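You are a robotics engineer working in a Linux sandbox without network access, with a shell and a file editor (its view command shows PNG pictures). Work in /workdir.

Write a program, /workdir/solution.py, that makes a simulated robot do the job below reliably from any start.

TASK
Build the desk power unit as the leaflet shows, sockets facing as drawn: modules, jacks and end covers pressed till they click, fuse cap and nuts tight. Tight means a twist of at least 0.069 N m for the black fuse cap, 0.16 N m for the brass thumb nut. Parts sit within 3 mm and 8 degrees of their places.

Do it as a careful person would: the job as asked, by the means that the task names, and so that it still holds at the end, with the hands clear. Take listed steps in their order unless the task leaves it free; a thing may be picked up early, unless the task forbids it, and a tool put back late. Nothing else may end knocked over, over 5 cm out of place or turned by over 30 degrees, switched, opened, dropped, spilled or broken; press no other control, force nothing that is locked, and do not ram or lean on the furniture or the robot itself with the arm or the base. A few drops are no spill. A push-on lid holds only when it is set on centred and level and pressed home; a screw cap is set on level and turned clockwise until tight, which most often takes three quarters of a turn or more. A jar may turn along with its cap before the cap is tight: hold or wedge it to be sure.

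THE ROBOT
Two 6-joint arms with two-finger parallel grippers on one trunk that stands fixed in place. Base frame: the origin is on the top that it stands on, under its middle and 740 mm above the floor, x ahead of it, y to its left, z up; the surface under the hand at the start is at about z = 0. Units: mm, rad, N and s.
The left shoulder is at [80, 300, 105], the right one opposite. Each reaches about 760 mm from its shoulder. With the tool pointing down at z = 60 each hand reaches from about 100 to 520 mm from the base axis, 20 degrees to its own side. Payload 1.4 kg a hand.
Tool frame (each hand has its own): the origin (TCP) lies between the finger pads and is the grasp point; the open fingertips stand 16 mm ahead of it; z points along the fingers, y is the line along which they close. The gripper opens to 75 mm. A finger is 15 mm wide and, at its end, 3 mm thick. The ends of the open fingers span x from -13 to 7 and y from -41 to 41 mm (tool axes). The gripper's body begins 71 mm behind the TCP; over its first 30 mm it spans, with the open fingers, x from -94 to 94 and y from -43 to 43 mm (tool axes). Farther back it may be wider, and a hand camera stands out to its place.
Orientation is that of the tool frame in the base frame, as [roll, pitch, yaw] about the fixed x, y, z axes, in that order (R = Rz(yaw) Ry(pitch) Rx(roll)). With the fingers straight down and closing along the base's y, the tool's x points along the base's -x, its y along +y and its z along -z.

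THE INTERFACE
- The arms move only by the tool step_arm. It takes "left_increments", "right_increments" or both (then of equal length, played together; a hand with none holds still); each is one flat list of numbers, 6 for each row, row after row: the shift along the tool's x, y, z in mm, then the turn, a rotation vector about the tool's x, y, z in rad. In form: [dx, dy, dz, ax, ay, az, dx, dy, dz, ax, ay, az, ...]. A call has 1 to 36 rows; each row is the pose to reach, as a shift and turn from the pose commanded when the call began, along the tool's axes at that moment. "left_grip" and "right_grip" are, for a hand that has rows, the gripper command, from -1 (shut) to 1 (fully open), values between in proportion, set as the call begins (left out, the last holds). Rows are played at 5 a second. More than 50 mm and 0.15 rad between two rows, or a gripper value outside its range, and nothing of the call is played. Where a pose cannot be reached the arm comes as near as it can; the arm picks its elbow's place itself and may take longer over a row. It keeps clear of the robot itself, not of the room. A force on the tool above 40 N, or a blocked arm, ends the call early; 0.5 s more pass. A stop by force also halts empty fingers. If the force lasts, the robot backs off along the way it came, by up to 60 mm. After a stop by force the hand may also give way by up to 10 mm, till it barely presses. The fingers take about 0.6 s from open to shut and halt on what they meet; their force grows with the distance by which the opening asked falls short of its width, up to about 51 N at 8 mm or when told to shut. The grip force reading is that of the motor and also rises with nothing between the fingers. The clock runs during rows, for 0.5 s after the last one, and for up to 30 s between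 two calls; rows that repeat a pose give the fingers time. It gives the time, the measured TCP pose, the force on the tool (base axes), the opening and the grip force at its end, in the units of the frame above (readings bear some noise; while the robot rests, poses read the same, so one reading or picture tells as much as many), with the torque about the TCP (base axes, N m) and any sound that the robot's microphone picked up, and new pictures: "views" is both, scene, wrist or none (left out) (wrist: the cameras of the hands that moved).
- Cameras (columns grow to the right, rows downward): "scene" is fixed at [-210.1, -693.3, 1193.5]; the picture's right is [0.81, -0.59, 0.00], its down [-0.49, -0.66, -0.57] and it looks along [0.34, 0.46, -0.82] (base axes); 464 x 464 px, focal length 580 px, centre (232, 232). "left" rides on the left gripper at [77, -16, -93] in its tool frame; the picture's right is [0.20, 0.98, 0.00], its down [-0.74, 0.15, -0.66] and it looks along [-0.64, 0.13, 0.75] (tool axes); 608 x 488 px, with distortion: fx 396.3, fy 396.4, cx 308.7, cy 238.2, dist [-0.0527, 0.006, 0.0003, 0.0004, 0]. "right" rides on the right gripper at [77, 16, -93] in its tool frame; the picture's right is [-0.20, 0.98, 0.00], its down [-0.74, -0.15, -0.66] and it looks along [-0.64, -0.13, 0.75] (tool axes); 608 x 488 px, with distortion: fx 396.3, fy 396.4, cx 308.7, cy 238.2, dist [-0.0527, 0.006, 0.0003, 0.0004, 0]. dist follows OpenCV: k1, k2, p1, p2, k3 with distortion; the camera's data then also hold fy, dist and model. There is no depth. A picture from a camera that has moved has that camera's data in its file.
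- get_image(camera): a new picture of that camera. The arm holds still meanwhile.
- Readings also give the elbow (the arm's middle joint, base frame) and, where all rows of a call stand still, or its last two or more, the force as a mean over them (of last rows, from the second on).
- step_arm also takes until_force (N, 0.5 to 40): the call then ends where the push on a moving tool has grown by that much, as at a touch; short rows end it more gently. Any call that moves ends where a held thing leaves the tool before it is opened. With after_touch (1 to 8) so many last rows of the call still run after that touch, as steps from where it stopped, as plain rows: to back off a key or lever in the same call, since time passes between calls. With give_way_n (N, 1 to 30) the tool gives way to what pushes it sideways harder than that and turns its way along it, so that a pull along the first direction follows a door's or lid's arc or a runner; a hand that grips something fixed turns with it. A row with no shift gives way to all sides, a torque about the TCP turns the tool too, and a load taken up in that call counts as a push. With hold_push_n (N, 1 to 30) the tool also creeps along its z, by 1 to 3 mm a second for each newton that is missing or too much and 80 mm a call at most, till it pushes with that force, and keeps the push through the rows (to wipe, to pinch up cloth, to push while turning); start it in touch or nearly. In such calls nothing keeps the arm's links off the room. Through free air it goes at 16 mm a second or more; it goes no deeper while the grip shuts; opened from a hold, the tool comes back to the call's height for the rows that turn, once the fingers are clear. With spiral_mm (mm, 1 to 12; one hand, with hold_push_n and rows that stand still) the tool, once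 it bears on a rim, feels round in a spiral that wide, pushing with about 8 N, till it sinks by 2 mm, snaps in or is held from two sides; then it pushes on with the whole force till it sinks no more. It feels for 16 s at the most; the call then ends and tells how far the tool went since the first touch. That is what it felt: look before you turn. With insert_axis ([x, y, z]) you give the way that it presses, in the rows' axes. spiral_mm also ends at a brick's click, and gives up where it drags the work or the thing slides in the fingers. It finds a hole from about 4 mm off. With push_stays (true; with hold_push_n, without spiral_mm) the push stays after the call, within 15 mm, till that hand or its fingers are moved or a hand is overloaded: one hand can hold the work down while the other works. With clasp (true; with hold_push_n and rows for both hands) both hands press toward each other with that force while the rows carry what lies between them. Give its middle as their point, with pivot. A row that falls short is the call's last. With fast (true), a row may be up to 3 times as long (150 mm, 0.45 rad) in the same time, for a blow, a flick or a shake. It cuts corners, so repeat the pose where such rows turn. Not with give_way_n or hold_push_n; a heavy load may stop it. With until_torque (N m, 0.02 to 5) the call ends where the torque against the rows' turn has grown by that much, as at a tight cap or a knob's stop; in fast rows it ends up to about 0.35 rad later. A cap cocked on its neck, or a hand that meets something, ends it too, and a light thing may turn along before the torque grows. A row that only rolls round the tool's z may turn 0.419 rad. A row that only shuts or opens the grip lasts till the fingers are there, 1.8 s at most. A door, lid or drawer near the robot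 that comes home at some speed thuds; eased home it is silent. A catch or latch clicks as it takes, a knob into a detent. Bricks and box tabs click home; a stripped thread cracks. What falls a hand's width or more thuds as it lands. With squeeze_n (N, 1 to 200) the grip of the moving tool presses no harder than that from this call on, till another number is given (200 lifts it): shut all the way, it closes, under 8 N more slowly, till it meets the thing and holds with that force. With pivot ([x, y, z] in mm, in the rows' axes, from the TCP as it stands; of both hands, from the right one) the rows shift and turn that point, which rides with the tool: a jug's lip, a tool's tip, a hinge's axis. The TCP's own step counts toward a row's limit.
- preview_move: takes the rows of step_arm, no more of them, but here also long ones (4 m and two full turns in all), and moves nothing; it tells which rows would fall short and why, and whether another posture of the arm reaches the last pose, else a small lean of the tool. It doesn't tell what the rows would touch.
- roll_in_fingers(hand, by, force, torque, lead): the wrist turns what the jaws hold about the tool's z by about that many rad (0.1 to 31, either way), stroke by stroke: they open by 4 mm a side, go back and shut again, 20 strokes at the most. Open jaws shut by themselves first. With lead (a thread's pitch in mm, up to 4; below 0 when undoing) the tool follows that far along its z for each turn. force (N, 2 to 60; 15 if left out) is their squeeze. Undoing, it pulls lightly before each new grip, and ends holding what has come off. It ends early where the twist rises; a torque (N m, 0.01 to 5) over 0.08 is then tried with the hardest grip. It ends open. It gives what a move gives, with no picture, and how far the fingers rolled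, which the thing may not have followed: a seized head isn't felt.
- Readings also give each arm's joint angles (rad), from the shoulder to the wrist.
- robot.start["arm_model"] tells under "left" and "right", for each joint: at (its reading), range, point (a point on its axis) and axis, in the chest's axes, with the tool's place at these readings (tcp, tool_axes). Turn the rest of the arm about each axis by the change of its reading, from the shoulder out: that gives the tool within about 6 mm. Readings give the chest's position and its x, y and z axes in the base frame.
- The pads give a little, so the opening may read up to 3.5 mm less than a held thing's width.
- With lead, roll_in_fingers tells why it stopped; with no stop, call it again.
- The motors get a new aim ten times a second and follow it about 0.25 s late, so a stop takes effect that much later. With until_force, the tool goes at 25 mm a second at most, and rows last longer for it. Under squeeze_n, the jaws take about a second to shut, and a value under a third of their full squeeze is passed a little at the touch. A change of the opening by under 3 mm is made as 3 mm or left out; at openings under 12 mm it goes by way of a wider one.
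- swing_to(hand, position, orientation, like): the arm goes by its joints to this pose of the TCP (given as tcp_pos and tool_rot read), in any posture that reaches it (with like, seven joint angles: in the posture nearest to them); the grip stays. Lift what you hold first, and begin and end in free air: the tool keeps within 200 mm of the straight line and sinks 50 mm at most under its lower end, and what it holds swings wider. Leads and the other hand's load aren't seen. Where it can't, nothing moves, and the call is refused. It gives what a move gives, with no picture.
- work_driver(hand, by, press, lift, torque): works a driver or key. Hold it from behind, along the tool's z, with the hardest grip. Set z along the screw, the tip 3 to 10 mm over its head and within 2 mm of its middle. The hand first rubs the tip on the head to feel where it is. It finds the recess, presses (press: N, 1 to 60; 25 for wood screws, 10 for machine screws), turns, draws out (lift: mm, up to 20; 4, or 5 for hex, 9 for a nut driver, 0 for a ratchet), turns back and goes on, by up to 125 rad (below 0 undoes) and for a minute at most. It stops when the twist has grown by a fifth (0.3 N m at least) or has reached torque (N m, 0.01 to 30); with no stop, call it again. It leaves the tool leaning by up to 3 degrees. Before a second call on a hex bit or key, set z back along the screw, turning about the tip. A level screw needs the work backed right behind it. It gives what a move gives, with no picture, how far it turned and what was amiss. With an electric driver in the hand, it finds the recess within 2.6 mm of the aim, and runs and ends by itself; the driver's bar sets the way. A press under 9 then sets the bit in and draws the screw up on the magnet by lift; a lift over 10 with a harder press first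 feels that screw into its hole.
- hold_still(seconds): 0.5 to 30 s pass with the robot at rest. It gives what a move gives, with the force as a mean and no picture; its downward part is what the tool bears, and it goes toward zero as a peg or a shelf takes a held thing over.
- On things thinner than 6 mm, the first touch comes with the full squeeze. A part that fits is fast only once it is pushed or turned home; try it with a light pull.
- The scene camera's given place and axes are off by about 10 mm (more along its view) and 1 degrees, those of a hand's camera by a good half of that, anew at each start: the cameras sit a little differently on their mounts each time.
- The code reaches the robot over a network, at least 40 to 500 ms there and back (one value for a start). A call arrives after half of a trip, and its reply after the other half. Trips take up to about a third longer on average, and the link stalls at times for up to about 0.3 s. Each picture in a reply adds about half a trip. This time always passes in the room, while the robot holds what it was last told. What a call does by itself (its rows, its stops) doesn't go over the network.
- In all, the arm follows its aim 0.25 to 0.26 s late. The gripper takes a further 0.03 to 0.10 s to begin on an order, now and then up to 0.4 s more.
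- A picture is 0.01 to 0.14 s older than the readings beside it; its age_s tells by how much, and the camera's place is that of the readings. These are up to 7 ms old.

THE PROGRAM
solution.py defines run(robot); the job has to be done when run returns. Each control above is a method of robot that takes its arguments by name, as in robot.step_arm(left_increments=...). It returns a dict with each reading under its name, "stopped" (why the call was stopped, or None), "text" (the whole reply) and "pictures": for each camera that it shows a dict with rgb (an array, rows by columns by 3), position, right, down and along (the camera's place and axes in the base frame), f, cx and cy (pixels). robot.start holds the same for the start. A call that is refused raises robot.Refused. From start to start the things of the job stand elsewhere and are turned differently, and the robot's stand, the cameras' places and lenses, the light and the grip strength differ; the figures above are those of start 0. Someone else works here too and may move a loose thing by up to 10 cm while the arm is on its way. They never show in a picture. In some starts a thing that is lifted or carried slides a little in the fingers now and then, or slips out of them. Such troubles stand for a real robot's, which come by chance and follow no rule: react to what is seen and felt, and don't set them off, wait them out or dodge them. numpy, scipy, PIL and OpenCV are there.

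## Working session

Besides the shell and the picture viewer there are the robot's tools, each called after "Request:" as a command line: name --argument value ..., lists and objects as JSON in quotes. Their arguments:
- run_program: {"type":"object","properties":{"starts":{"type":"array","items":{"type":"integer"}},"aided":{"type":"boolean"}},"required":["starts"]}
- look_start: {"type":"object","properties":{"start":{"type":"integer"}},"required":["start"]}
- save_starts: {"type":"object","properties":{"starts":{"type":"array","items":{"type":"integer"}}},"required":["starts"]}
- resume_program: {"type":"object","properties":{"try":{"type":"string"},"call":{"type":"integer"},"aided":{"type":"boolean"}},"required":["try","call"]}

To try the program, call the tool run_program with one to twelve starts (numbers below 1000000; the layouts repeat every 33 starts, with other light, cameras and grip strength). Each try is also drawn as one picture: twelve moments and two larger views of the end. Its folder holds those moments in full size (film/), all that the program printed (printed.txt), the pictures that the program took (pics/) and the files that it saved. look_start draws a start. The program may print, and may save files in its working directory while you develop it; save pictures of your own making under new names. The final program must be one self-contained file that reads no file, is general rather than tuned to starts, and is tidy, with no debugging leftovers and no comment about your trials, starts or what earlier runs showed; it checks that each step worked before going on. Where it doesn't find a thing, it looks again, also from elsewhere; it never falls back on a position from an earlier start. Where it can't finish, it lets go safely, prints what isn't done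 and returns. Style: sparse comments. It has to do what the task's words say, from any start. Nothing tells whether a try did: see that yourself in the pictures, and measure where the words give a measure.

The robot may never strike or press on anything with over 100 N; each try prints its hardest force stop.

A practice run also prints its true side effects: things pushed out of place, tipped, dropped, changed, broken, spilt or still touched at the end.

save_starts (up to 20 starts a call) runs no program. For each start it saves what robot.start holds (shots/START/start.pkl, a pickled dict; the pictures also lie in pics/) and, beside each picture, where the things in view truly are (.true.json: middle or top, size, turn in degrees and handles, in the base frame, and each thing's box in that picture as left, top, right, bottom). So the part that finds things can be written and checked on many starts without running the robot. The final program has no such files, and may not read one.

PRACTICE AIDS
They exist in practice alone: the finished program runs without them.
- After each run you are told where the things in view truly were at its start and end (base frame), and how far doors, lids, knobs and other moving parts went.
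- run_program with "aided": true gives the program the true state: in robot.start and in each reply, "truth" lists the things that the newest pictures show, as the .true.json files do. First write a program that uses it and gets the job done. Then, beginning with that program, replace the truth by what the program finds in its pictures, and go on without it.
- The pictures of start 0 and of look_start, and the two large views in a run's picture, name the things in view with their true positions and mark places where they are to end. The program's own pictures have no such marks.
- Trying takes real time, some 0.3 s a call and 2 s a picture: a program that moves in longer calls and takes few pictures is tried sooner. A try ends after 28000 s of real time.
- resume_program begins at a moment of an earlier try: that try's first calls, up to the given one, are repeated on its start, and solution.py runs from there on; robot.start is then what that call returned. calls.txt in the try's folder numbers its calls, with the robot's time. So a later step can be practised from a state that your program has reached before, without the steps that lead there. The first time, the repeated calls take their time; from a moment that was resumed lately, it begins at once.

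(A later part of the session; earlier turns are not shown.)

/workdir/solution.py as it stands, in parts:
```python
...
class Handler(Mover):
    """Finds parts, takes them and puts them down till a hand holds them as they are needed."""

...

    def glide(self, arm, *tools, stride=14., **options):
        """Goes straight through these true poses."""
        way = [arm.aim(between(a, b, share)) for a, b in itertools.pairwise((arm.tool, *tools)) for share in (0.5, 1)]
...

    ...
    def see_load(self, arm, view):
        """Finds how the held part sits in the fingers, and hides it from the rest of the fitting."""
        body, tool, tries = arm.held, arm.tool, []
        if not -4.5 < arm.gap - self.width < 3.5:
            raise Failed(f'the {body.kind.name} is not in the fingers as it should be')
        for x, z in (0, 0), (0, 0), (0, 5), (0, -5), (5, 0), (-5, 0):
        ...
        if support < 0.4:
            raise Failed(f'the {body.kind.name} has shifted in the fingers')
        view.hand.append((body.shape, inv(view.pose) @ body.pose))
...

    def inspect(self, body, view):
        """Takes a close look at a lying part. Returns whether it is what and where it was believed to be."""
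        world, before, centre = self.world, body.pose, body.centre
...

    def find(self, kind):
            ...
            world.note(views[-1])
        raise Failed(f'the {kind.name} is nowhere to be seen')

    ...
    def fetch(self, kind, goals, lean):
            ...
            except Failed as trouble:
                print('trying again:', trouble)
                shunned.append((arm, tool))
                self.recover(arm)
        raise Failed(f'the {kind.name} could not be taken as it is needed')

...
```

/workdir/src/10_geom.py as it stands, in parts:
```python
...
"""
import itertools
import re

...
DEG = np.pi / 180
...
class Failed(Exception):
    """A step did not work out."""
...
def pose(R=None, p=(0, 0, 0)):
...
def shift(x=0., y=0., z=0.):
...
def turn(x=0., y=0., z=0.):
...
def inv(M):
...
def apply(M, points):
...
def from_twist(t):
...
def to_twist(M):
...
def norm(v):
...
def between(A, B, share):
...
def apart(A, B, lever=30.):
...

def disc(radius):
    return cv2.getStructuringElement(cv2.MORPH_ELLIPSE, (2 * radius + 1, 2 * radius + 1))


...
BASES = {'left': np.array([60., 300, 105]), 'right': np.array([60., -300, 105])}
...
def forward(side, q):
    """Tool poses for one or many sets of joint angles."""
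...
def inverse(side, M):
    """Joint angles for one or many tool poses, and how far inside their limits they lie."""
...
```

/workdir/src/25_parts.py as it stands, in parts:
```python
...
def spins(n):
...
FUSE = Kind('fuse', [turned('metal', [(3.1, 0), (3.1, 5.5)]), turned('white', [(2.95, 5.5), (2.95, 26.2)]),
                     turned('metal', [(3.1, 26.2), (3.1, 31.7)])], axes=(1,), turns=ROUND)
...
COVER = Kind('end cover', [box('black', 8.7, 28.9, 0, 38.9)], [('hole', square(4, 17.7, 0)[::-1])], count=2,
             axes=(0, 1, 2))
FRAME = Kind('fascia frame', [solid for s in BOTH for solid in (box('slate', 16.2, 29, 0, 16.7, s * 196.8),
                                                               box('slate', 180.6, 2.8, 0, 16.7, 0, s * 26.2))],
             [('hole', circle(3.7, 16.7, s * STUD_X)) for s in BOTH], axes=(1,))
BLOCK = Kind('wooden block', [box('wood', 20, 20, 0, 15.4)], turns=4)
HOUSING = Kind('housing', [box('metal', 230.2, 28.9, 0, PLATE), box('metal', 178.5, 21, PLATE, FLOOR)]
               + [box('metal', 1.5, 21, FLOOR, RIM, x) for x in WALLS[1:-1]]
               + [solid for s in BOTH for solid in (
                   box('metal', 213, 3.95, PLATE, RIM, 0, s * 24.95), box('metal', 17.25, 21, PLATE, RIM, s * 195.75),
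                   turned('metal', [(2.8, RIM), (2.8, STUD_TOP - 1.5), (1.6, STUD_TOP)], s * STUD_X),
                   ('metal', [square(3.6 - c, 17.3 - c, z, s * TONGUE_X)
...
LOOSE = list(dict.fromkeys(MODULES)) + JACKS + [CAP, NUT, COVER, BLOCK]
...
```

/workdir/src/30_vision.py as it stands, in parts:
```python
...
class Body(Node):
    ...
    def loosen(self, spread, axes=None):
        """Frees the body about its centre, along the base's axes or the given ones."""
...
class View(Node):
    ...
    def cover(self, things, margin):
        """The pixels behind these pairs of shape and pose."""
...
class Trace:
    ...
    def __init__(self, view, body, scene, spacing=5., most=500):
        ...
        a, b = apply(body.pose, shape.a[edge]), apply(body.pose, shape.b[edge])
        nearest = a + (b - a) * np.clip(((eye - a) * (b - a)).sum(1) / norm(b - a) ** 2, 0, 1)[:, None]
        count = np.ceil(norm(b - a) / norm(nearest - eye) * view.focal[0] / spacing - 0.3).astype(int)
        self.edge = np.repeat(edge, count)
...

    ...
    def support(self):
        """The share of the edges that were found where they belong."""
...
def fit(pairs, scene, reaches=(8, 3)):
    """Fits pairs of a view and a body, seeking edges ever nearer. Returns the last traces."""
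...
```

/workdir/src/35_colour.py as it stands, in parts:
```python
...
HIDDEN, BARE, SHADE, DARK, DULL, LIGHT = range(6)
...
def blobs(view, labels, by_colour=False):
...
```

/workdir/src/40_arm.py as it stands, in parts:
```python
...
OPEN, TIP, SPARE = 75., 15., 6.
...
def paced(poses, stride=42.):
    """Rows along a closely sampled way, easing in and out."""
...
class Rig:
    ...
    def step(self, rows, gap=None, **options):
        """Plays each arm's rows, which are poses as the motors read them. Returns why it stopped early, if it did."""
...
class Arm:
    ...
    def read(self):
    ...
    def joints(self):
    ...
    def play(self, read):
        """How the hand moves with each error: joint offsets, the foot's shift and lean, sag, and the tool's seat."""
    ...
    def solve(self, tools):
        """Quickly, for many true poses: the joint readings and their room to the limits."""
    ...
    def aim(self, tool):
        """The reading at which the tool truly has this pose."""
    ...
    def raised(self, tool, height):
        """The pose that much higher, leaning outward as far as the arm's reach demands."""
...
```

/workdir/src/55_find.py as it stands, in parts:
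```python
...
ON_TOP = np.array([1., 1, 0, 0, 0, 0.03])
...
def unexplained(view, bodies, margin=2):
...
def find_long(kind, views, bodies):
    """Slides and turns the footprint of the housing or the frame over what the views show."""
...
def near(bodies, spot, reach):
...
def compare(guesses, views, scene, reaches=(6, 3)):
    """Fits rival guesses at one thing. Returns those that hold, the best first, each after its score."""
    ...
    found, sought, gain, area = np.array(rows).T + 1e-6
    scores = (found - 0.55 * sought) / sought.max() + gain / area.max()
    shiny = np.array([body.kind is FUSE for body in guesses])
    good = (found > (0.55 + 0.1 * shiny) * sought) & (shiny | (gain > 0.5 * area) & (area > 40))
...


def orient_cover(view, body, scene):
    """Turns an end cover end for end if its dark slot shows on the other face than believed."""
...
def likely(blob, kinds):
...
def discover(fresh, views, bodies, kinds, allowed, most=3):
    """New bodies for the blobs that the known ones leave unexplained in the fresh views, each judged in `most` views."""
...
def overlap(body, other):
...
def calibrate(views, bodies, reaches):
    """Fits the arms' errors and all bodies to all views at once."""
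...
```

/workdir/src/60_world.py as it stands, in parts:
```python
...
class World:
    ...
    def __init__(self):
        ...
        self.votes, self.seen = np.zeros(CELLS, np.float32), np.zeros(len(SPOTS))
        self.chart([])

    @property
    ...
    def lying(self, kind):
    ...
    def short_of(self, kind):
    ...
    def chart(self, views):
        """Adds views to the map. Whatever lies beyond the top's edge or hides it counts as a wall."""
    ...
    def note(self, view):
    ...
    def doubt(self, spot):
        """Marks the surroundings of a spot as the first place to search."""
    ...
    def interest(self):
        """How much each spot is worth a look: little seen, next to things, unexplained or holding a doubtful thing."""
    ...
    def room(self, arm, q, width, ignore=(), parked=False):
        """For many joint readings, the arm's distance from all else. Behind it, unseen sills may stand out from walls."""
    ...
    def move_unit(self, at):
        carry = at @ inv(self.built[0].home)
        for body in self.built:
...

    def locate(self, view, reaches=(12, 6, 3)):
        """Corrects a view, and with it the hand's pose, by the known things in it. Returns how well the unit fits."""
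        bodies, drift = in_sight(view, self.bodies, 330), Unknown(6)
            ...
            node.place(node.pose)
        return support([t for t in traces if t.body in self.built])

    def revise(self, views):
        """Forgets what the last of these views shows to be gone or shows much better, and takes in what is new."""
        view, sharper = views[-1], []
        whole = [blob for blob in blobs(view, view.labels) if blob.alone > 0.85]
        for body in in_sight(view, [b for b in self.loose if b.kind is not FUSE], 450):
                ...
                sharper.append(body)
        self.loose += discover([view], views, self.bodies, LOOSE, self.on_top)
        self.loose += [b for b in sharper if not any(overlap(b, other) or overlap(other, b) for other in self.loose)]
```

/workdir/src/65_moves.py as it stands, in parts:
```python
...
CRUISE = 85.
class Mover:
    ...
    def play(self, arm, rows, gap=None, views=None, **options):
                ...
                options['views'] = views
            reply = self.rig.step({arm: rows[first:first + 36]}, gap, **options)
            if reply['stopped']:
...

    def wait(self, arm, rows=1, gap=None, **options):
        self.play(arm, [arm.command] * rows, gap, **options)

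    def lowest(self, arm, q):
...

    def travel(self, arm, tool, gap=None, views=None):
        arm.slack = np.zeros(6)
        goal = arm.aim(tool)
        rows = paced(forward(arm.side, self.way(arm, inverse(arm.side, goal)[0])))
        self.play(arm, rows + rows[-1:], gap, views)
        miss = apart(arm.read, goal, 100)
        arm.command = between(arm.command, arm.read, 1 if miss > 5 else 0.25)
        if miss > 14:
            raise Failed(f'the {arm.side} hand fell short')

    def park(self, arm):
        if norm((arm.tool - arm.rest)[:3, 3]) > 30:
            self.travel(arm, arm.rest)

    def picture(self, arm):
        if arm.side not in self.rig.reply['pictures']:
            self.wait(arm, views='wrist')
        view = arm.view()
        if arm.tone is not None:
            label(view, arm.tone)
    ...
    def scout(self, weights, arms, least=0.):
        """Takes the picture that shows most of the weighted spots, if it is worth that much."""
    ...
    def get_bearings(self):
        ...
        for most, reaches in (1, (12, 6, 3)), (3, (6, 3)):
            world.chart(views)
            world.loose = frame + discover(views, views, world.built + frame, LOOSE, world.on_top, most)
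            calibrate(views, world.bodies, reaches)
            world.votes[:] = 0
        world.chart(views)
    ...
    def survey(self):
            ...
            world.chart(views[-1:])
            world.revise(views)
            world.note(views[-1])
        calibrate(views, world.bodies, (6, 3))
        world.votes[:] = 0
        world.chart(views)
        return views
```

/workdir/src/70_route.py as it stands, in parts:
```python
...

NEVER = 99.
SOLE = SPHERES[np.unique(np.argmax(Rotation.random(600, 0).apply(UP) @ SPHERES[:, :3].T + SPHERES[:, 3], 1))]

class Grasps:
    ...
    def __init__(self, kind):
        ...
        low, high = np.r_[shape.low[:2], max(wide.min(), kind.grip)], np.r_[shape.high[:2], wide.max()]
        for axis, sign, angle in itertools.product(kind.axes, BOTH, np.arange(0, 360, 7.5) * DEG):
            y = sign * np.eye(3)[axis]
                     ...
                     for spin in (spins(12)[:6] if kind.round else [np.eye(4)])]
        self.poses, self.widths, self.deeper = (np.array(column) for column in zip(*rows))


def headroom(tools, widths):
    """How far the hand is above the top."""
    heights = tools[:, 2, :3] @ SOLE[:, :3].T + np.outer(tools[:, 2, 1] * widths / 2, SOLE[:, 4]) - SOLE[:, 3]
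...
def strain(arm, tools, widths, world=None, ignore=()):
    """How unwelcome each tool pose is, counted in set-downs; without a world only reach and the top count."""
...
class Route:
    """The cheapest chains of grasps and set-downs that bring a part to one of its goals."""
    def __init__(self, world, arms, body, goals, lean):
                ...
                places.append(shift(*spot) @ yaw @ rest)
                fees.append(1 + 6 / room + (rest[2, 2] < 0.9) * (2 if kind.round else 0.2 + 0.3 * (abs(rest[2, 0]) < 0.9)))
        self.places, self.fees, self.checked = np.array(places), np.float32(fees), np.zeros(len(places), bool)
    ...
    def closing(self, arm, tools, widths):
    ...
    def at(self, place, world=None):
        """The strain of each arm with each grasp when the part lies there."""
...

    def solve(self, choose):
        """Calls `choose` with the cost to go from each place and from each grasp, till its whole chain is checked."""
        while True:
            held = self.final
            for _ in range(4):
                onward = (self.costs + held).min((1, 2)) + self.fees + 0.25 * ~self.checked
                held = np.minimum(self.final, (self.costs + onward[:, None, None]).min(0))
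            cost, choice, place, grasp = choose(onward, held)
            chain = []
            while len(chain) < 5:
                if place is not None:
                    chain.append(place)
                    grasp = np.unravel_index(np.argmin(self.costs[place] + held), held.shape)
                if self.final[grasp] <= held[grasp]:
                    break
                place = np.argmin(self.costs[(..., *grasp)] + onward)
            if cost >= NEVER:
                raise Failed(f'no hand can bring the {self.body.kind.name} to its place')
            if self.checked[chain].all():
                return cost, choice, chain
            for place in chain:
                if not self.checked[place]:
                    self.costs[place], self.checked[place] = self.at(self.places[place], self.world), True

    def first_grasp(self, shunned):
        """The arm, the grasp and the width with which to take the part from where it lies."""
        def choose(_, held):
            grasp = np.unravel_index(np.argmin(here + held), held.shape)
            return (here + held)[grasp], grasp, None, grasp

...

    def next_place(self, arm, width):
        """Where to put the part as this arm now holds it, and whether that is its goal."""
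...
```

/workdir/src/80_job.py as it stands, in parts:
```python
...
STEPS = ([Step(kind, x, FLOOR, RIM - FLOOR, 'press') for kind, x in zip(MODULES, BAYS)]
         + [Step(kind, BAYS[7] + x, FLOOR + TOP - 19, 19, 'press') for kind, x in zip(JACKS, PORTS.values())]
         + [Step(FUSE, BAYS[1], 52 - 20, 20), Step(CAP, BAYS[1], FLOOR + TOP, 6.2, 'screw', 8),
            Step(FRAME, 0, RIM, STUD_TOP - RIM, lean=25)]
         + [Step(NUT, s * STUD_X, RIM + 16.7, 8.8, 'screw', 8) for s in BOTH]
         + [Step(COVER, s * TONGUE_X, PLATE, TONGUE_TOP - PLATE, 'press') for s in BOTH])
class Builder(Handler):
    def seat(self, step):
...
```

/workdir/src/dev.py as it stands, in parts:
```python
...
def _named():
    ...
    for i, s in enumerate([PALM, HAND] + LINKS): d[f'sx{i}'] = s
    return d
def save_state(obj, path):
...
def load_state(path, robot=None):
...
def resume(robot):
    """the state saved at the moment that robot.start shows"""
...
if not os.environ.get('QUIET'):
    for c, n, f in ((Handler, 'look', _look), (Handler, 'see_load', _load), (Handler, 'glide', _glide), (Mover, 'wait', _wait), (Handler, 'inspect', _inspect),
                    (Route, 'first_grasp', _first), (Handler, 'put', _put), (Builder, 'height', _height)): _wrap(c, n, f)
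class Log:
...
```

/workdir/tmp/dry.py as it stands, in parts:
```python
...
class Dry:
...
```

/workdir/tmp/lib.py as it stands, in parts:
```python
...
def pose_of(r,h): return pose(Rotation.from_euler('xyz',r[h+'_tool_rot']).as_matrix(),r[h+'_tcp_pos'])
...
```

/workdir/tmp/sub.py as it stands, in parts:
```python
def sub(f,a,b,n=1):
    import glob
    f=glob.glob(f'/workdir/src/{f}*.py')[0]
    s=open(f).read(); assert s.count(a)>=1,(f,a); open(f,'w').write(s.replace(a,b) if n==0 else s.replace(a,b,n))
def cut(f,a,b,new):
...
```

```bash
cd /workdir && cat > tmp/ed.py <<'E'
exec(open('tmp/sub.py').read())
sub('60',"carry = at @ inv(self.built[0].home)","carry = from_twist(to_twist(at @ inv(self.built[0].home)))")
sub('60','''        self.loose += [b for b in sharper if not any(overlap(b, other) or overlap(other, b) for other in self.loose)]
''','''        self.loose += [b for b in sharper if not any(overlap(b, other) or overlap(other, b) for other in self.loose)]
        for body in self.lying(COVER):
            orient_cover(view, body, self.bodies)
''')
cut('65',"            reply = self.rig.step(","    def wait(",'''            stopped = self.rig.step({arm: rows[first:first + 36]}, gap, **options)
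            if stopped:
                raise Failed(stopped)

''')
cut('65',"    def travel(","    def park(",'''    def travel(self, arm, tool, gap=None, views=None):
        """Takes the hand to a pose. If it meets something, it backs off and keeps away from there in future."""
        arm.slack = np.zeros(6)
        way = self.way(arm, inverse(arm.side, arm.aim(tool))[0])
        rows = paced([arm.command, *forward(arm.side, way[1:])])
        try:
            self.play(arm, rows + rows[-1:], gap, views)
            if apart(arm.read, arm.command, 100) > 16:
                raise Failed(f'the {arm.side} hand fell short')
        except Failed as trouble:
            if 'held thing' not in str(trouble):
                arm.bumps.append(arm.joints)
                back = way[np.argmin(norm(way - arm.joints))::-1][:5]
                self.rig.step({arm: paced([arm.command, *forward(arm.side, back)])})
            raise
        finally:
            arm.command = between(arm.command, arm.read, 1 if apart(arm.read, arm.command, 100) > 5 else 0.25)

''')
sub('65','''        world.chart(views)
        return views

''','''        world.chart(views)
        return views

''')
cut('65',"        calibrate(views, world.bodies, (6, 3))\n        world.votes[:] = 0\n        world.chart(views)\n        return views",None,'''        calibrate(views, world.bodies, (6, 3))
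        world.votes[:] = 0
        world.chart(views)
        for view, body in itertools.product(views, world.lying(COVER)):
            orient_cover(view, body, world.bodies)
        return views


''')

sub('70',"NEVER = 99.\n","NEVER, NOTCH = 99., 7.5 * DEG\n")
sub('70',"np.arange(0, 360, 7.5) * DEG):","np.arange(48) * NOTCH):")
sub('70','''for column in zip(*rows))
''','''for column in zip(*rows))
        numbers = np.arange(len(rows)).reshape(2 * len(kind.axes), 48, -1)
        self.notches = np.array([0] if kind is FUSE else [0, -1, 1])
        self.akin = np.array([np.roll(numbers, notch, 1).ravel() for notch in self.notches]).T
''')
cut('70',"    def solve(self, choose):","    def first_grasp",'''    def solve(self, choose):
        """Calls `choose` with the cost to go from each place and from each grasp, till its whole chain is checked.

        A part may be set down tipped by one notch; it then rights itself.
        """
        akin, tipping = self.grasps.akin, TIPPING * np.abs(self.grasps.notches)
        while True:
            held = self.final
            for _ in range(4):
                onward = (self.costs + held).min((1, 2)) + self.fees + np.float32(0.25) * ~self.checked
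                held = np.float32(np.minimum(self.final, ((self.costs + onward[:, None, None]).min(0)[:, akin] + tipping).min(2)))
            cost, choice, place, grasp = choose(onward, held)
            chain = []
            while len(chain) < 5:
                if place is not None:
                    chain.append(place)
                    grasp = np.unravel_index(np.argmin(self.costs[place] + held), held.shape)
                if self.final[grasp] <= held[grasp] + 1e-4:
                    break
                place = np.argmin((self.costs[:, grasp[0], akin[grasp[1]]] + tipping).min(1) + onward)
            if cost >= NEVER:
                raise Failed(f'no hand can bring the {self.body.kind.name} to its place')
            if self.checked[chain].all():
                return cost, choice, chain
            for place in chain:
                if not self.checked[place]:
                    self.costs[place], self.checked[place] = self.at(self.places[place], self.world), True

''')
sub('70',"NEVER, NOTCH = 99., 7.5 * DEG","NEVER, TIPPING, NOTCH = 99., 0.25, 7.5 * DEG")
sub('70',"fees.append(1 + 6 / room + (rest","fees.append(1 + 6 / room + 1.5 * (kind is FUSE)\n                            + (rest")
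cut('70',"    def next_place(",None,'''    def tipped(self, hold, notch):
        """All places, with the part tipped about the line along which the fingers close."""
        shape = self.body.shape
        poses = self.places @ shift(*shape.centre) @ turn(*hold[1, :3] * notch * NOTCH) @ shift(*-shape.centre)
        poses[:, 2, 3] = -(poses[:, 2, :3] @ shape.points.T).min(1)
        return poses

    def next_place(self, arm, width):
        """As this arm now holds the part: the number of its goal, or else where to set it down and how it will lie."""
        def choose(onward, _):
            for _ in range(300):
                best = np.unravel_index(np.argmin(there + onward), there.shape)
                if sure[best]:
                    break
                there[best] += strain(arm, tools[best][None], width, self.world, [self.body])[0] - bare[best]
                sure[best] = True
            best = np.unravel_index(np.argmin(there + onward + NEVER * ~sure), there.shape)
            return (there + onward)[best], best, best[1], None

        direct = self.closing(arm, self.goals @ inv(arm.hold), width)
        if direct.min() > 1.2:
            poses = np.array([self.tipped(arm.hold, notch) for notch in self.grasps.notches])
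            tools = poses @ inv(arm.hold)
            bare = np.array([strain(arm, row, width) for row in tools])
            there, sure = bare + TIPPING * np.abs(self.grasps.notches)[:, None], np.zeros(bare.shape, bool)
            try:
                cost, best, _ = self.solve(choose)
                if cost < direct.min() - 0.3:
                    return None, (poses[best], self.places[best[1]])
            except Failed:
                if direct.min() >= NEVER:
                    raise
        return np.argmin(direct), None


''')
E
python tmp/ed.py && sed -i 's/^    return d$/    d["cc"] = Builder\n    return d/' src/dev.py && sed -i 's/for c, n, f in ((Handler/for _c, _nn, _f in ((Handler/; s/: _wrap(c, n, f)/: _wrap(_c, _nn, _f)\n    del _c/' src/dev.py && tail -12 src/dev.py | head -6; cat tmp/dry2.py | head -30
```

```text
    r = yield
    print(f'  {_n(arm)} HEIGHT {body.kind.name}', np.round(r, 1), 'sup', round(body.score, 2), (inv(self.seat(step)) @ body.pose)[:3, 3].round(1), 'slack', arm.slack * [1, 1, 1, 57, 57, 57])
    v = self.picture(arm); snap(v, self.world.bodies, 'height')
if not os.environ.get('QUIET'):
    for _c, _nn, _f in ((Handler, 'look', _look), (Handler, 'see_load', _load), (Handler, 'glide', _glide), (Mover, 'wait', _wait), (Handler, 'inspect', _inspect),
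                    (Route, 'first_grasp', _first), (Handler, 'put', _put), (Builder, 'height', _height)): _wrap(_c, _nn, _f)
__name__='x'
exec(open('tmp/dry.py').read())
m=load_state(glob.glob('runs/009_start5/ck_*')[0]);m.__class__=Builder;m.world.chart([])
for a in m.rig.arms:a.rest=pose(DOWN,BASES[a.side]+(200,0,15));a.errors.value*=0;a.slack*=0;a.tone=np.float32((.16,-.085))
for b in m.world.bodies:b.score=0
D=Dry(5,[]);m.rig.robot=D;m.rig.reply=D.start
for a in m.rig.arms:a.mount=D.mount[a.side]
f=D.step_arm
def g(**k):
    r0=D.r;v=k.pop('views',None);r=f(**k)
    if v:
        D.B=m.world.bodies+[Body(a.held.kind,pose_of(r,a.side)@a.hold) for a in m.rig.arms if a.held];D.r=r0;D.n-=1;r=f(views=v,**k)
    for h in BASES:
        if k.get(h+'_grip')==-1:r[h+'_finger_gap']=r0[h+'_finger_gap']-13
    return r
D.step_arm=g
for i in (1,9):
    step=STEPS[i];arm,body=m.set_in(step);m.height(arm,body,step);m.press(arm,body,step)
```

```bash
cd /workdir && cat > src/75_hands.py <<'E'
# ---------------------------------------------------------------- taking and putting down

IN_FINGERS, SLIPPED = np.array([0.8, 0.5, 0.8, 0.012, 0.012, 0.012]), np.array([4, 1, 4, 1, 8, 1])
SLIDES = [shift(x, 0, z + 10) @ turn(y=angle) @ shift(z=-10) for x, z, angle in (
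    (0, 0, 0), (0, 0, 0), (0, 5, 0), (0, -5, 0), (5, 0, 0), (-5, 0, 0), (0, 0, 0.3), (0, 0, -0.3), (0, 0, 0.7), (0, 0, -0.7))]


class Handler(Mover):
    """Finds parts, takes them and puts them down till a hand holds them as they are needed."""

    def __init__(self, robot):
        super().__init__(robot)
        self.width, self.origin, self.shunned, self.block_tries = 0., None, [], 3

    def glide(self, arm, *tools, stride=14., **options):
        """Goes straight through these true poses."""
        way = [arm.aim(between(a, b, share)) for a, b in itertools.pairwise((arm.tool, *tools)) for share in (0.5, 1)]
        rows = paced([arm.command] + way, stride)
        self.play(arm, rows + rows[-1:], **options)

    def settle(self, arm, tool, within):
        for _ in range(3):
            if apart(arm.tool, tool, arm.held.shape.radius if arm.held else 30) > within:
                arm.command = between(arm.command, arm.read, 0.5)
                self.glide(arm, tool)

    def rise(self, arm, height, **options):
        self.glide(arm, arm.raised(arm.tool, min(height, 12)), arm.raised(arm.tool, height), **options)

    def make_way(self, arm):
        for other in self.rig.arms:
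            if other is not arm:
                self.park(other)

    def look(self, arm):
        view = self.picture(arm)
        if arm.held:
            self.see_load(arm, view)
        self.world.locate(view)
        return view

    def check_grip(self, arm, body):
        if not max(self.width - 4.5, 2) < arm.gap < self.width + 3.5:
            raise Failed(f'the {body.kind.name} is not in the fingers as it should be')

    def see_load(self, arm, view):
        """Finds how the held part sits in the fingers, and hides it from the rest of the fitting."""
        body, tool, tries = arm.held, arm.tool, []
        self.check_grip(arm, body)
        for slide in SLIDES:
            body.place(tool @ slide @ arm.hold)
            body.loosen(IN_FINGERS * (SLIPPED if tries else 1), tool[:3, :3])
            traces = fit([(view, body)], self.world.bodies, (18, 9, 4) if tries else (8, 3))
            tries.append((support(traces) - 0.01 * apart(tool @ arm.hold, body.pose), inv(tool) @ body.pose))
            if tries[-1][0] > 0.78:
                break
        body.score, hold = max(tries, key=lambda pair: pair[0])
        if body.score < 0.35:
            raise Failed(f'the {body.kind.name} has shifted in the fingers')
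        body.place(tool @ hold)
        if body.kind is COVER:
            orient_cover(view, body, [])
        arm.hold = inv(tool) @ body.pose
        view.hand.append((body.shape, inv(view.pose) @ body.pose))
        view.labels[view.cover([(body.shape, body.pose)], 5)] = HIDDEN

    def inspect(self, body, view):
        """Takes a close look at a lying part. Returns whether it is what and where it was believed to be."""
        def belief(score, guess):
            if guess is body:
                return score + (0.25 if body.kind is COVER else 0.04)
            return score - 0.2 * (world.short_of(guess.kind) <= 0)

        world, before, centre = self.world, body.pose, body.centre
        world.loose.remove(body)
        scene, guesses = near(world.bodies, centre, 150), [body]
        if body.kind in LOOSE:
            guesses += [Body(body.kind, shift(*centre) @ spin @ shift(*-centre) @ before) for spin in spins(4)[1:]]
            guesses += [guess for blob in blobs(view, unexplained(view, scene))
                        if blob.alone > 0.7 and norm(blob.spot - centre) < 30 for guess in likely(blob, LOOSE)]
        score, best = max(compare(guesses, [view], scene, (12, 6, 3)), key=lambda pair: belief(*pair), default=(0, None))
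        if best:
            best.merit, best.score = 1., score
            world.loose.append(best)
            if best.kind is COVER:
                orient_cover(view, best, scene)
        else:
            world.doubt(centre)
        return best is body and apart(before, body.pose) < 8

    def search(self, views, kind):
        """Takes one more picture in search of a part. Returns the housing or the frame, if that is sought and found."""
        world = self.world
        if len(views) > 22:
            raise Failed(f'the {kind.name} is nowhere to be seen')
        if len(views) % 10 == 0:
            world.seen = np.minimum(world.seen, 0)
        views.append(self.scout(world.interest(), self.rig.arms))
        world.locate(views[-1])
        world.note(views[-1])
        if kind not in (HOUSING, FRAME):
            return world.revise(views, LOOSE + [FUSE] * (kind is FUSE))
        body = find_long(kind, views, world.bodies)
        if body and len(views) > 2:
            body.loosen(8 * ON_TOP)
            if support(fit([(view, body) for view in views], world.bodies, (12, 6, 3))) > 0.4:
                return Body(kind, body.pose)

    def find(self, kind):
        world, views = self.world, []
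        if kind is FUSE and self.block_tries and not world.lying(FUSE):
            self.block_tries -= 1
            fuse = Body(FUSE, self.find(BLOCK).pose @ shift(z=5.2))
            world.loose.append(fuse)
        while not world.lying(kind):
            found = self.search(views, kind)
            world.loose += [found] if found else []
        return max(world.lying(kind), key=lambda body: (body.merit == 1, body.score))

    def take(self, arm, body, grasp, width):
        self.make_way(arm)
        self.width, self.origin = width, (arm, body.pose @ grasp)
        self.travel(arm, arm.raised(body.pose @ grasp, 42), width + 2 * SPARE, 'wrist')
        view = self.look(arm)
        unchanged = self.inspect(body, view)
        self.world.revise([view], LOOSE)
        tool = body.pose @ grasp
        if not unchanged or body not in self.world.loose or self.world.room(arm, arm.solve(tool[None])[0], width, [body]) < -2:
            return False
        self.settle(arm, arm.raised(self.origin[1], 42) @ from_twist(arm.slack), 2)
        self.glide(arm, arm.raised(tool, 22), tool, stride=10)
        if apart(arm.tool, tool) > 3.5:
            raise Failed(f'the {arm.side} hand does not get down to the {body.kind.name}')
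        self.wait(arm, 5, 0, squeeze_n=15 if body.kind is FUSE else 30)
        self.check_grip(arm, body)
        self.world.loose.remove(body)
        self.block_tries *= body.kind is not FUSE
        hold = inv(arm.tool) @ body.pose
        arm.held, arm.hold = body, shift(y=-apply(hold, grasp[:3, 3])[1]) @ hold
        self.rise(arm, 45, views='wrist')
        self.see_load(arm, self.picture(arm))
        return True

    def let_go(self, arm):
        body, arm.held = arm.held, None
        body.place(arm.tool @ arm.hold)
        self.play(arm, [arm.read] * 2, self.width + 2 * SPARE)
        return body

    def put(self, arm, tipped, place):
        """Sets the held part down, unless it has slid in the fingers or the place has been taken."""
        planned = tipped @ inv(arm.hold)
        self.travel(arm, arm.raised(planned, 40), views='wrist')
        self.world.revise([self.look(arm)], LOOSE)
        tool = tipped @ inv(arm.hold)
        if apart(planned, tool) > 6 or self.world.room(arm, arm.solve(tool[None])[0], self.width) < -1:
            return
        self.glide(arm, arm.raised(tool, 12), shift(z=0.3) @ tool, stride=8)
        body = self.let_go(arm)
        body.place(shift(*(body.centre - apply(place, body.shape.centre))[:2]) @ place)
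        self.world.loose.append(body)
        self.rise(arm, 45)

    def fetch(self, kind, goals, lean):
        """Returns the arm that holds the part ready for one of the goals, and the number of that goal."""
        for _ in range(12):
            arm = next((arm for arm in self.rig.arms if arm.held), None)
            route = Route(self.world, self.rig.arms, arm.held if arm else self.find(kind), goals, lean)
            if not arm:
                arm, grasp, width = route.first_grasp(self.shunned)
                if not self.take(arm, route.body, grasp, width):
                    continue
            goal, stop = route.next_place(arm, self.width)
            if not stop:
                return arm, goal
            self.put(arm, *stop)
        raise Failed(f'the {kind.name} could not be taken as it is needed')

    def unload(self, arm):
        """Takes what the hand holds back to where it lay, and sets it down by feel."""
        self.travel(arm, arm.raised(self.origin[1], 35))
        self.rig.step({arm: paced([arm.command, arm.aim(self.origin[1])], 4)}, until_force=12)
        self.world.doubt(self.let_go(arm).centre)
        self.rise(arm, 45)

    def recover(self, keep):
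        """Lifts the hands clear after a mishap. With `keep`, a part that is still seen in the fingers stays there."""
        self.shunned += [self.origin] if self.origin else []
        for arm in self.rig.arms:
            if arm.held and arm.gap < 2:
                self.world.doubt(arm.tool[:3, 3])
                arm.held = None
            low = self.lowest(arm, arm.joints[None])[0]
            if low < CRUISE - 5:
                self.play(arm, [arm.read] * 2, None if arm.held else arm.gap + 8)
                self.rise(arm, CRUISE - low)
                arm.command = arm.read
            if arm.held and keep:
                with contextlib.suppress(Failed):
                    self.see_load(arm, self.picture(arm))
                    continue
            if arm.held:
                self.unload(arm)

    def persist(self, action, *arguments, tries=9):
        for attempt in range(tries):
            try:
                if attempt:
                    self.recover(keep=attempt % 3 > 0)
                return action(*arguments)
            except Failed as trouble:
                if attempt == tries - 1:
                    raise
                print('trying again:', trouble)


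E
cat > tmp/ed.py <<'E'
exec(open('tmp/sub.py').read())
sub('10','import itertools\n','import contextlib\nimport itertools\n')
sub('60','def revise(self, views):','def revise(self, views, kinds):')
sub('60','if blob.alone > 0.85]','if blob.alone > 0.85] if views[1:] else []')
sub('60','discover([view], views, self.bodies, LOOSE, self.on_top)','discover([view], views, self.bodies, kinds, self.on_top)')
sub('60',' Returns how well the unit fits.','')
sub('60','        return support([t for t in traces if t.body in self.built])\n','        self.unit_fit = support([t for t in traces if t.body in self.built])\n')
sub('60','        self.chart([])\n','        self.unit_fit = 1.\n        self.chart([])\n')
sub('65','world.revise(views)','world.revise(views, LOOSE)')
sub('55',"/ sought.max() + gain / area.max()\n","/ sought.max() + gain / area.max() - [0.15 * (b.pose[2, 2] < -0.9) for b in guesses]\n")
E
python tmp/ed.py
```

```text
(no output)
```

```bash
cd /workdir && cat > tmp/dry3.py <<'E'
__name__='x'
exec(open('tmp/dry.py').read())
m=load_state('runs/010_start5/ck_28.pkl');m.__class__=Builder;m.world.chart([])
m.origin,m.shunned,m.block_tries=None,[],3;m.rig.clicks=0;m.world.unit_fit=1
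for a in m.rig.arms:a.errors.value*=0;a.slack*=0;a.tone=np.float32((.16,-.085));a.bumps=[]
for b in m.world.bodies:b.certainty=0
D=Dry(5,[]);m.rig.robot=D;m.rig.reply=D.start
for a in m.rig.arms:a.mount=D.mount[a.side];a.command=a.read
f=D.step_arm;cnt=[0]
def g(**k):
    r0=D.r;v=k.pop('views',None);r=f(**k)
    if v:
        D.B=m.world.bodies+[Body(a.held.kind,pose_of(r,a.side)@a.hold) for a in m.rig.arms if a.held];D.r=r0;D.n-=1;r=f(views=v,**k)
    for h in BASES:
        if k.get(h+'_grip')==-1:r[h+'_finger_gap']=max(r0[h+'_finger_gap']-13,0)
    B=m.world.built[-1]
    if 'hold_push_n' in k: r['text']='heard: snap';B.place(m.seated(B,step))
    if 'until_torque' in k:
        cnt[0]+=1
        if cnt[0]>1: r['stopped']='the torque grew';B.place(m.seated(B,step))
    return r
D.step_arm=g
todo=[int(a) for a in sys.argv[1:]]
for i,step in enumerate(STEPS):
    cnt[0]=0
    if i in todo: print('####',i);m.install(step)
    else:
        m.world.built.append(Body(step.kind,m.seat(step)))
        if m.world.lying(step.kind): m.world.loose.remove(m.world.lying(step.kind)[0])
m.withdraw()
E
time timeout 550 python tmp/dry3.py 9 13 14 15 18 > tmp/dry.txt 2>&1; grep -v "glide\|wait\| look\| load" tmp/dry.txt | cut -c1-150 | tail -70
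```

```text
  65 sight [ 0.1 -0.1 41.2] tilt [-0.1  0.2]
  66 sight [ 0.1 -0.1 28.2] tilt [0.1 0.1]
  68 sight [-0.1  0.1 20.3] tilt [ 0.2 -0.2]
  71 HEIGHT fuse 7.2 sup 0.95 slack [ 0.   0.  -0.   0.  -0.1 -0. ] unit 0.92 [282.4  -2.1 -89.9]
trying again: the fuse is not in its place
 take fuse at [282. 144.  50.] up 1.0 left tilt 0 w 6 cost 1.9 via []
  74 travel l [282. 144. 111.] miss [0. 0. 0.]
  74 inspect fuse True [-0.    0.    0.    0.    0.   -0.17] fuse 1.36
  78 travel l [282. 144. 103.] miss [-0. -0. -0.]
  78 sight [-0.  -0.2 41.3] tilt [0.  0.3]
  79 sight [ 0.1 -0.  28.3] tilt [0.1 0.1]
  81 sight [-0.  -0.2 20.3] tilt [0.1 0.3]
  84 HEIGHT fuse 7.9 sup 0.98 slack [ 0.1  0.  -0.   0.  -0.   0. ] unit 0.92 [282.3  -1.9 -89.9]
trying again: the fuse is not in its place
 take fuse at [282. 144.  50.] up 1.0 left tilt 0 w 6 cost 0.7 via []
  87 travel l [282. 144. 111.] miss [ 0. -0.  0.]
  87 inspect fuse True [ 0.   -0.    0.    0.    0.   -0.28] fuse 1.34
  91 travel l [282. 144. 103.] miss [ 0. -0.  0.]
  91 sight [-0.1 -0.2 41.3] tilt [0.  0.4]
  92 sight [-0.  -0.  28.2] tilt [-0.  0.]
  94 sight [-0.  -0.1 20.2] tilt [0.1 0.2]
  97 HEIGHT fuse 6.9 sup 0.96 slack [ 0.1  0.  -0.   0.  -0.  -0. ] unit 0.92 [282.3  -1.9 -89.9]
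trying again: the fuse is not in its place
 take fuse at [282. 144.  49.] up 1.0 left tilt 0 w 6 cost 2.5 via []
  100 travel l [282. 144. 110.] miss [0. 0. 0.]
  100 inspect fuse True [-0.   -0.    0.    0.    0.    0.33] fuse 1.35
  104 travel l [282. 144. 103.] miss [-0.  0. -0.]
  104 sight [ 0.2 -0.1 41.5] tilt [-0.3 -0. ]
  105 sight [ 0.1  0.1 28.2] tilt [0.  0.2]
  107 sight [ 0.3  0.1 20.3] tilt [-0.1  0.2]
  110 HEIGHT fuse 8.1 sup 0.98 slack [-0.2  0.1 -0.1 -0.   0.1  0.1] unit 0.95 [282.4  -1.2 -89.7]
trying again: the fuse is not in its place
 take fuse at [282. 145.  51.] up 1.0 left tilt 0 w 6 cost 0.6 via []
  113 travel l [282. 145. 112.] miss [ 0.  0. -0.]
  113 inspect fuse True [-0.   -0.    0.    0.    0.   -0.24] fuse 1.38
  117 travel l [281. 145. 103.] miss [0. 0. 0.]
  117 sight [-0.1 -0.  41.4] tilt [-0.1  0.2]
  118 sight [-0.   0.1 28.4] tilt [0.1 0. ]
  120 sight [-0.1 -0.  20.4] tilt [0.2 0.1]
  123 HEIGHT fuse 8.3 sup 0.95 slack [ 0.1 -0.1 -0.  -0.  -0.   0. ] unit 0.92 [281.9  -1.1 -89.7]
trying again: the fuse is not in its place
 take fuse at [281. 145.  51.] up 1.0 left tilt 0 w 6 cost 0.6 via []
  126 travel l [281. 145. 112.] miss [-0. -0. -0.]
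  126 inspect fuse True [0.   0.   0.   0.   0.   0.47] fuse 1.38
  130 travel l [281. 145. 103.] miss [ 0. -0. -0.]
  130 sight [ 0.1 -0.1 41.3] tilt [-0.2 -0.1]
  131 sight [ 0.3  0.3 28.2] tilt [-0.1 -0.1]
  133 sight [ 0.3  0.8 20.4] tilt [ 0.3 -0.3]
  136 HEIGHT fuse 8.3 sup 0.96 slack [-0.5 -1.3  0.1 -0.4  0.3 -0.2] unit 0.90 [280.2   0.7 -89.3]
trying again: the fuse is not in its place
 take fuse at [279. 147.  51.] up 1.0 left tilt 0 w 6 cost 0.6 via []
  139 travel l [279. 147. 112.] miss [ 0.  0. -0.]
  139 inspect fuse True [ 0.   -0.    0.    0.    0.   -0.48] fuse 1.34
  143 travel l [279. 147. 103.] miss [0. 0. 0.]
  143 sight [ 0.2 -0.1 41.4] tilt [-0.4 -0. ]
  144 sight [ 0.1  0.1 28.2] tilt [0.  0.1]
  146 sight [ 0.3 -0.  20.3] tilt [-0.1  0.2]
  149 HEIGHT fuse 7.1 sup 0.98 slack [-0.1  0.  -0.  -0.   0.1  0. ] unit 0.94 [280.5   1.3 -89.2]
Traceback (most recent call last):
  File "/workdir/tmp/dry3.py", line 26, in <module>
    if i in todo: print('####',i);m.install(step)
                                  ~~~~~~~~~^^^^^^
  File "/workdir/src/80_job.py", line 207, in install
    arm, body = self.persist(self.set_in, step)
                ~~~~~~~~~~~~^^^^^^^^^^^^^^^^^^^
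  File "/workdir/src/75_hands.py", line 210, in persist
    return action(*arguments)
  File "/workdir/src/80_job.py", line 126, in set_in
    raise Failed(f'the {step.kind.name} is not in its place')
x.Failed: the fuse is not in its place
real	1m25.475s
user	1m18.884s
sys	0m6.456s
```

```bash
cd /workdir && python - <<'E'
s=open('tmp/dry3.py').read()
s=s.replace("    if 'hold_push_n' in k:","    if B.kind is step.kind and not step.catch: B.place(m.seated(B,step))\n    if 'hold_push_n' in k:")
open('tmp/dry3.py','w').write(s)
E
time timeout 550 python tmp/dry3.py 9 14 15 18 > tmp/dry.txt 2>&1; grep -v "glide\|wait\| look\| load" tmp/dry.txt | cut -c1-130 | tail -60
```

```text
  18 inspect blue jack True [ 0.   -0.    0.    0.    0.   -0.01] blue jack 1.32
  22 travel r [283. -84.  90.] miss [-0. -0.  0.]
  22 sight [-0.  -0.  35.1] tilt [0.1 0. ]
  23 sight [-0.  -0.1 22. ] tilt [ 0. -0.]
  25 sight [-0.1 -0.1 14.1] tilt [0.1 0. ]
  28 HEIGHT blue jack 8.0 sup 0.97 slack [ 0.  -0.1 -0.  -0.   0.  -0. ] unit 0.96 [283.2  -2.8 -90.1]
  29 travel r [283. -83.  96.] miss [-0. -0. -0.]
  29 HEIGHT blue jack 8.3 sup 0.97 slack [ 0. -0.  0.  0. -0. -0.] unit 0.98 [283.2  -2.8 -90.1]
  32 HEIGHT blue jack 0.4 sup 0.99 slack [ 0.1 -0.   0.  -0.  -0.1  0. ] unit 0.97 [283.3  -2.9 -90.1]
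#### 14
 take fuse cap at [ 278. -379.   10.] up 1.0 right tilt 0 w 21 cost 1.2 via [[140.0, -60.0]]
  33 travel r [ 278. -379.   67.] miss [-0. -0. -0.]
  33 inspect fuse cap True [-0.   -0.    0.    0.    0.   -0.15] fuse cap 1.27
 put [140. -60.   0.] up 1.0 tipped 0 tilt -0
  37 travel r [140. -60.  64.] miss [-0. -0.  0.]
 take fuse cap at [140. -60.  10.] up 1.0 left tilt 0 w 21 cost 0.1 via []
  41 travel r [ 260. -300.  120.] miss [ 0. -0. -0.]
  42 travel l [140. -60.  67.] miss [ 0.  0. -0.]
  42 inspect fuse cap True [-0.    0.    0.    0.    0.    0.01] fuse cap 1.25
  46 travel l [283. 143.  92.] miss [-0.  0.  0.]
  46 sight [-0.   0.  22.3] tilt [0.  0.1]
  47 sight [0.1 0.  9.3] tilt [-0.1  0.1]
  49 sight [-0.   0.   3.3] tilt [-0.   0.3]
  50 twist arc 248 tq 0.10 turned -215 False M [-0.04  0.03  0.01] F [-0.2 -1.   0.5] lag [ 0. -0.  0. -0.  0.  0.]
  52 HEIGHT fuse cap 3.1 sup 0.9 slack [ 0.   0.1 -0.1  0.1 -0.1 -0. ] unit 0.91 [283.2  -3.  -90.1]
  53 travel l [283. 142.  89.] miss [ 0.  0. -0.]
  53 HEIGHT fuse cap 3.3 sup 0.91 slack [ 0.  0. -0.  0.  0. -0.] unit 0.96 [283.2  -3.  -90.1]
  57 twist arc 248 tq 0.10 turned -227 True M [-0.04  0.03  0.01] F [-0.2 -1.   0.5] lag [ 0. -0.  0.  0. -0.  0.]
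  59 HEIGHT fuse cap 0.2 sup 0.91 slack [ 0.  -0.   0.  -0.1 -0.  -0. ] unit 0.96 [283.2  -3.  -90.1]
  63 twist arc 56 tq 0.10 turned -52 True M [-0.04  0.03  0.01] F [-0.2 -1.   0.5] lag [ 0.  0.  0. -0.  0.  0.]
#### 15
 take fascia frame at [453.   1.   8.] up 1.0 left tilt -8 w 58 cost 0.4 via []
  66 travel l [453.   2.  61.] miss [ 0. -0. -0.]
  66 inspect fascia frame True [ 0.   -0.01  0.    0.    0.    0.  ] fascia frame 1.41
  70 travel l [283.  -2.  88.] miss [ 0. -0.  0.]
  70 sight [-0.  -0.  41.5] tilt [ 0.  -0.1]
  71 sight [ 0.   0.1 28.5] tilt [-0.  0.]
  73 sight [ 0.   0.1 20.6] tilt [0.  0.1]
  76 HEIGHT fascia frame -0.2 sup 0.89 slack [-0.   0.1 -0.1  0.1  0.   0. ] unit 0.93 [283.2  -2.9 -90.1]
#### 18
 take end cover at [356. 413.   9.] up 0.0 left tilt -0 w 58 cost 3.9 via [[290.0, 383.0], [280.0, 400.0]]
  77 travel l [356. 413.  61.] miss [ 0.  0. -0.]
  77 inspect end cover True [ 0.  0. -0.  0.  0. -0.] end cover 1.42
 put [290. 383.   9.] up 0.0 tipped 0 tilt -0
  81 travel l [280. 400.  59.] miss [-0. -0. -0.]
 take end cover at [280. 400.   9.] up 0.0 left tilt 30 w 58 cost 2.6 via [[280.0, 400.0]]
  85 travel l [276. 407.  64.] miss [0. 0. 0.]
  85 inspect end cover True [ 0. -0. -0. -0. -0.  0.] end cover 1.44
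 put [280. 400.   0.] up 1.0 tipped 8 tilt -52
  89 travel l [268. 400.  70.] miss [-0. -0. -0.]
 take end cover at [280. 400.  19.] up 1.0 left tilt 15 w 58 cost 1.1 via []
  93 travel l [285. 400.  80.] miss [-0.  0. -0.]
  93 inspect end cover True [ 0.  0.  0.  0.  0. -0.] end cover 1.27
  97 travel l [283. 224.  78.] miss [-0.  0. -0.]
  97 sight [-1.1  0.1 37.2] tilt [ 0.  -0.1]
  98 sight [-1.2 -0.1 24.1] tilt [0.  0.1]
  100 sight [-0.8  0.  16.2] tilt [-0. -0.]
  103 HEIGHT end cover 7.0 sup 0.97 slack [-0.   0.1  0.1  0.1  0.  -0. ] unit 0.97 [283.2  -2.9 -90.1]
  106 HEIGHT end cover 0.0 sup 1.0 slack [ 0.   0.1 -0.   0.  -0.1 -0. ] unit 0.86 [283.2  -2.9 -90.1]
  109 travel l [260. 300. 120.] miss [-0.  0. -0.]
real	0m47.965s
user	0m43.881s
sys	0m3.998s
```

```bash
cd /workdir && python - <<'E'
exec(open('tmp/sub.py').read())
sub('80',"        rows = [arm.aim(shift(z=-1) @ tool) for tool in tools]\n","        rows = [arm.aim(shift(z=-1) @ tool) for tool in tools[nearest(tools, arm.tool):]]\n")
sub('80',"here = np.argmin([apart(row, arm.read, 200) for row in rows])","here = nearest(rows, arm.read)")
sub('80',"            here = np.argmin([apart(tool, arm.tool, 200) for tool in tools])\n","")
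sub('80',"for tool in tools[here::-1]]","for tool in tools[nearest(tools, arm.tool)::-1]]")
sub('10',"def disc(","def nearest(poses, M):\n    return int(np.argmin([apart(other, M, 200) for other in poses]))\n\n\ndef disc(")
sub('30',"nearest = a + (b - a)","closest = a + (b - a)")
sub('30',"norm(nearest - eye)","norm(closest - eye)")
E
./mk x7
```

```text
(no output)
```

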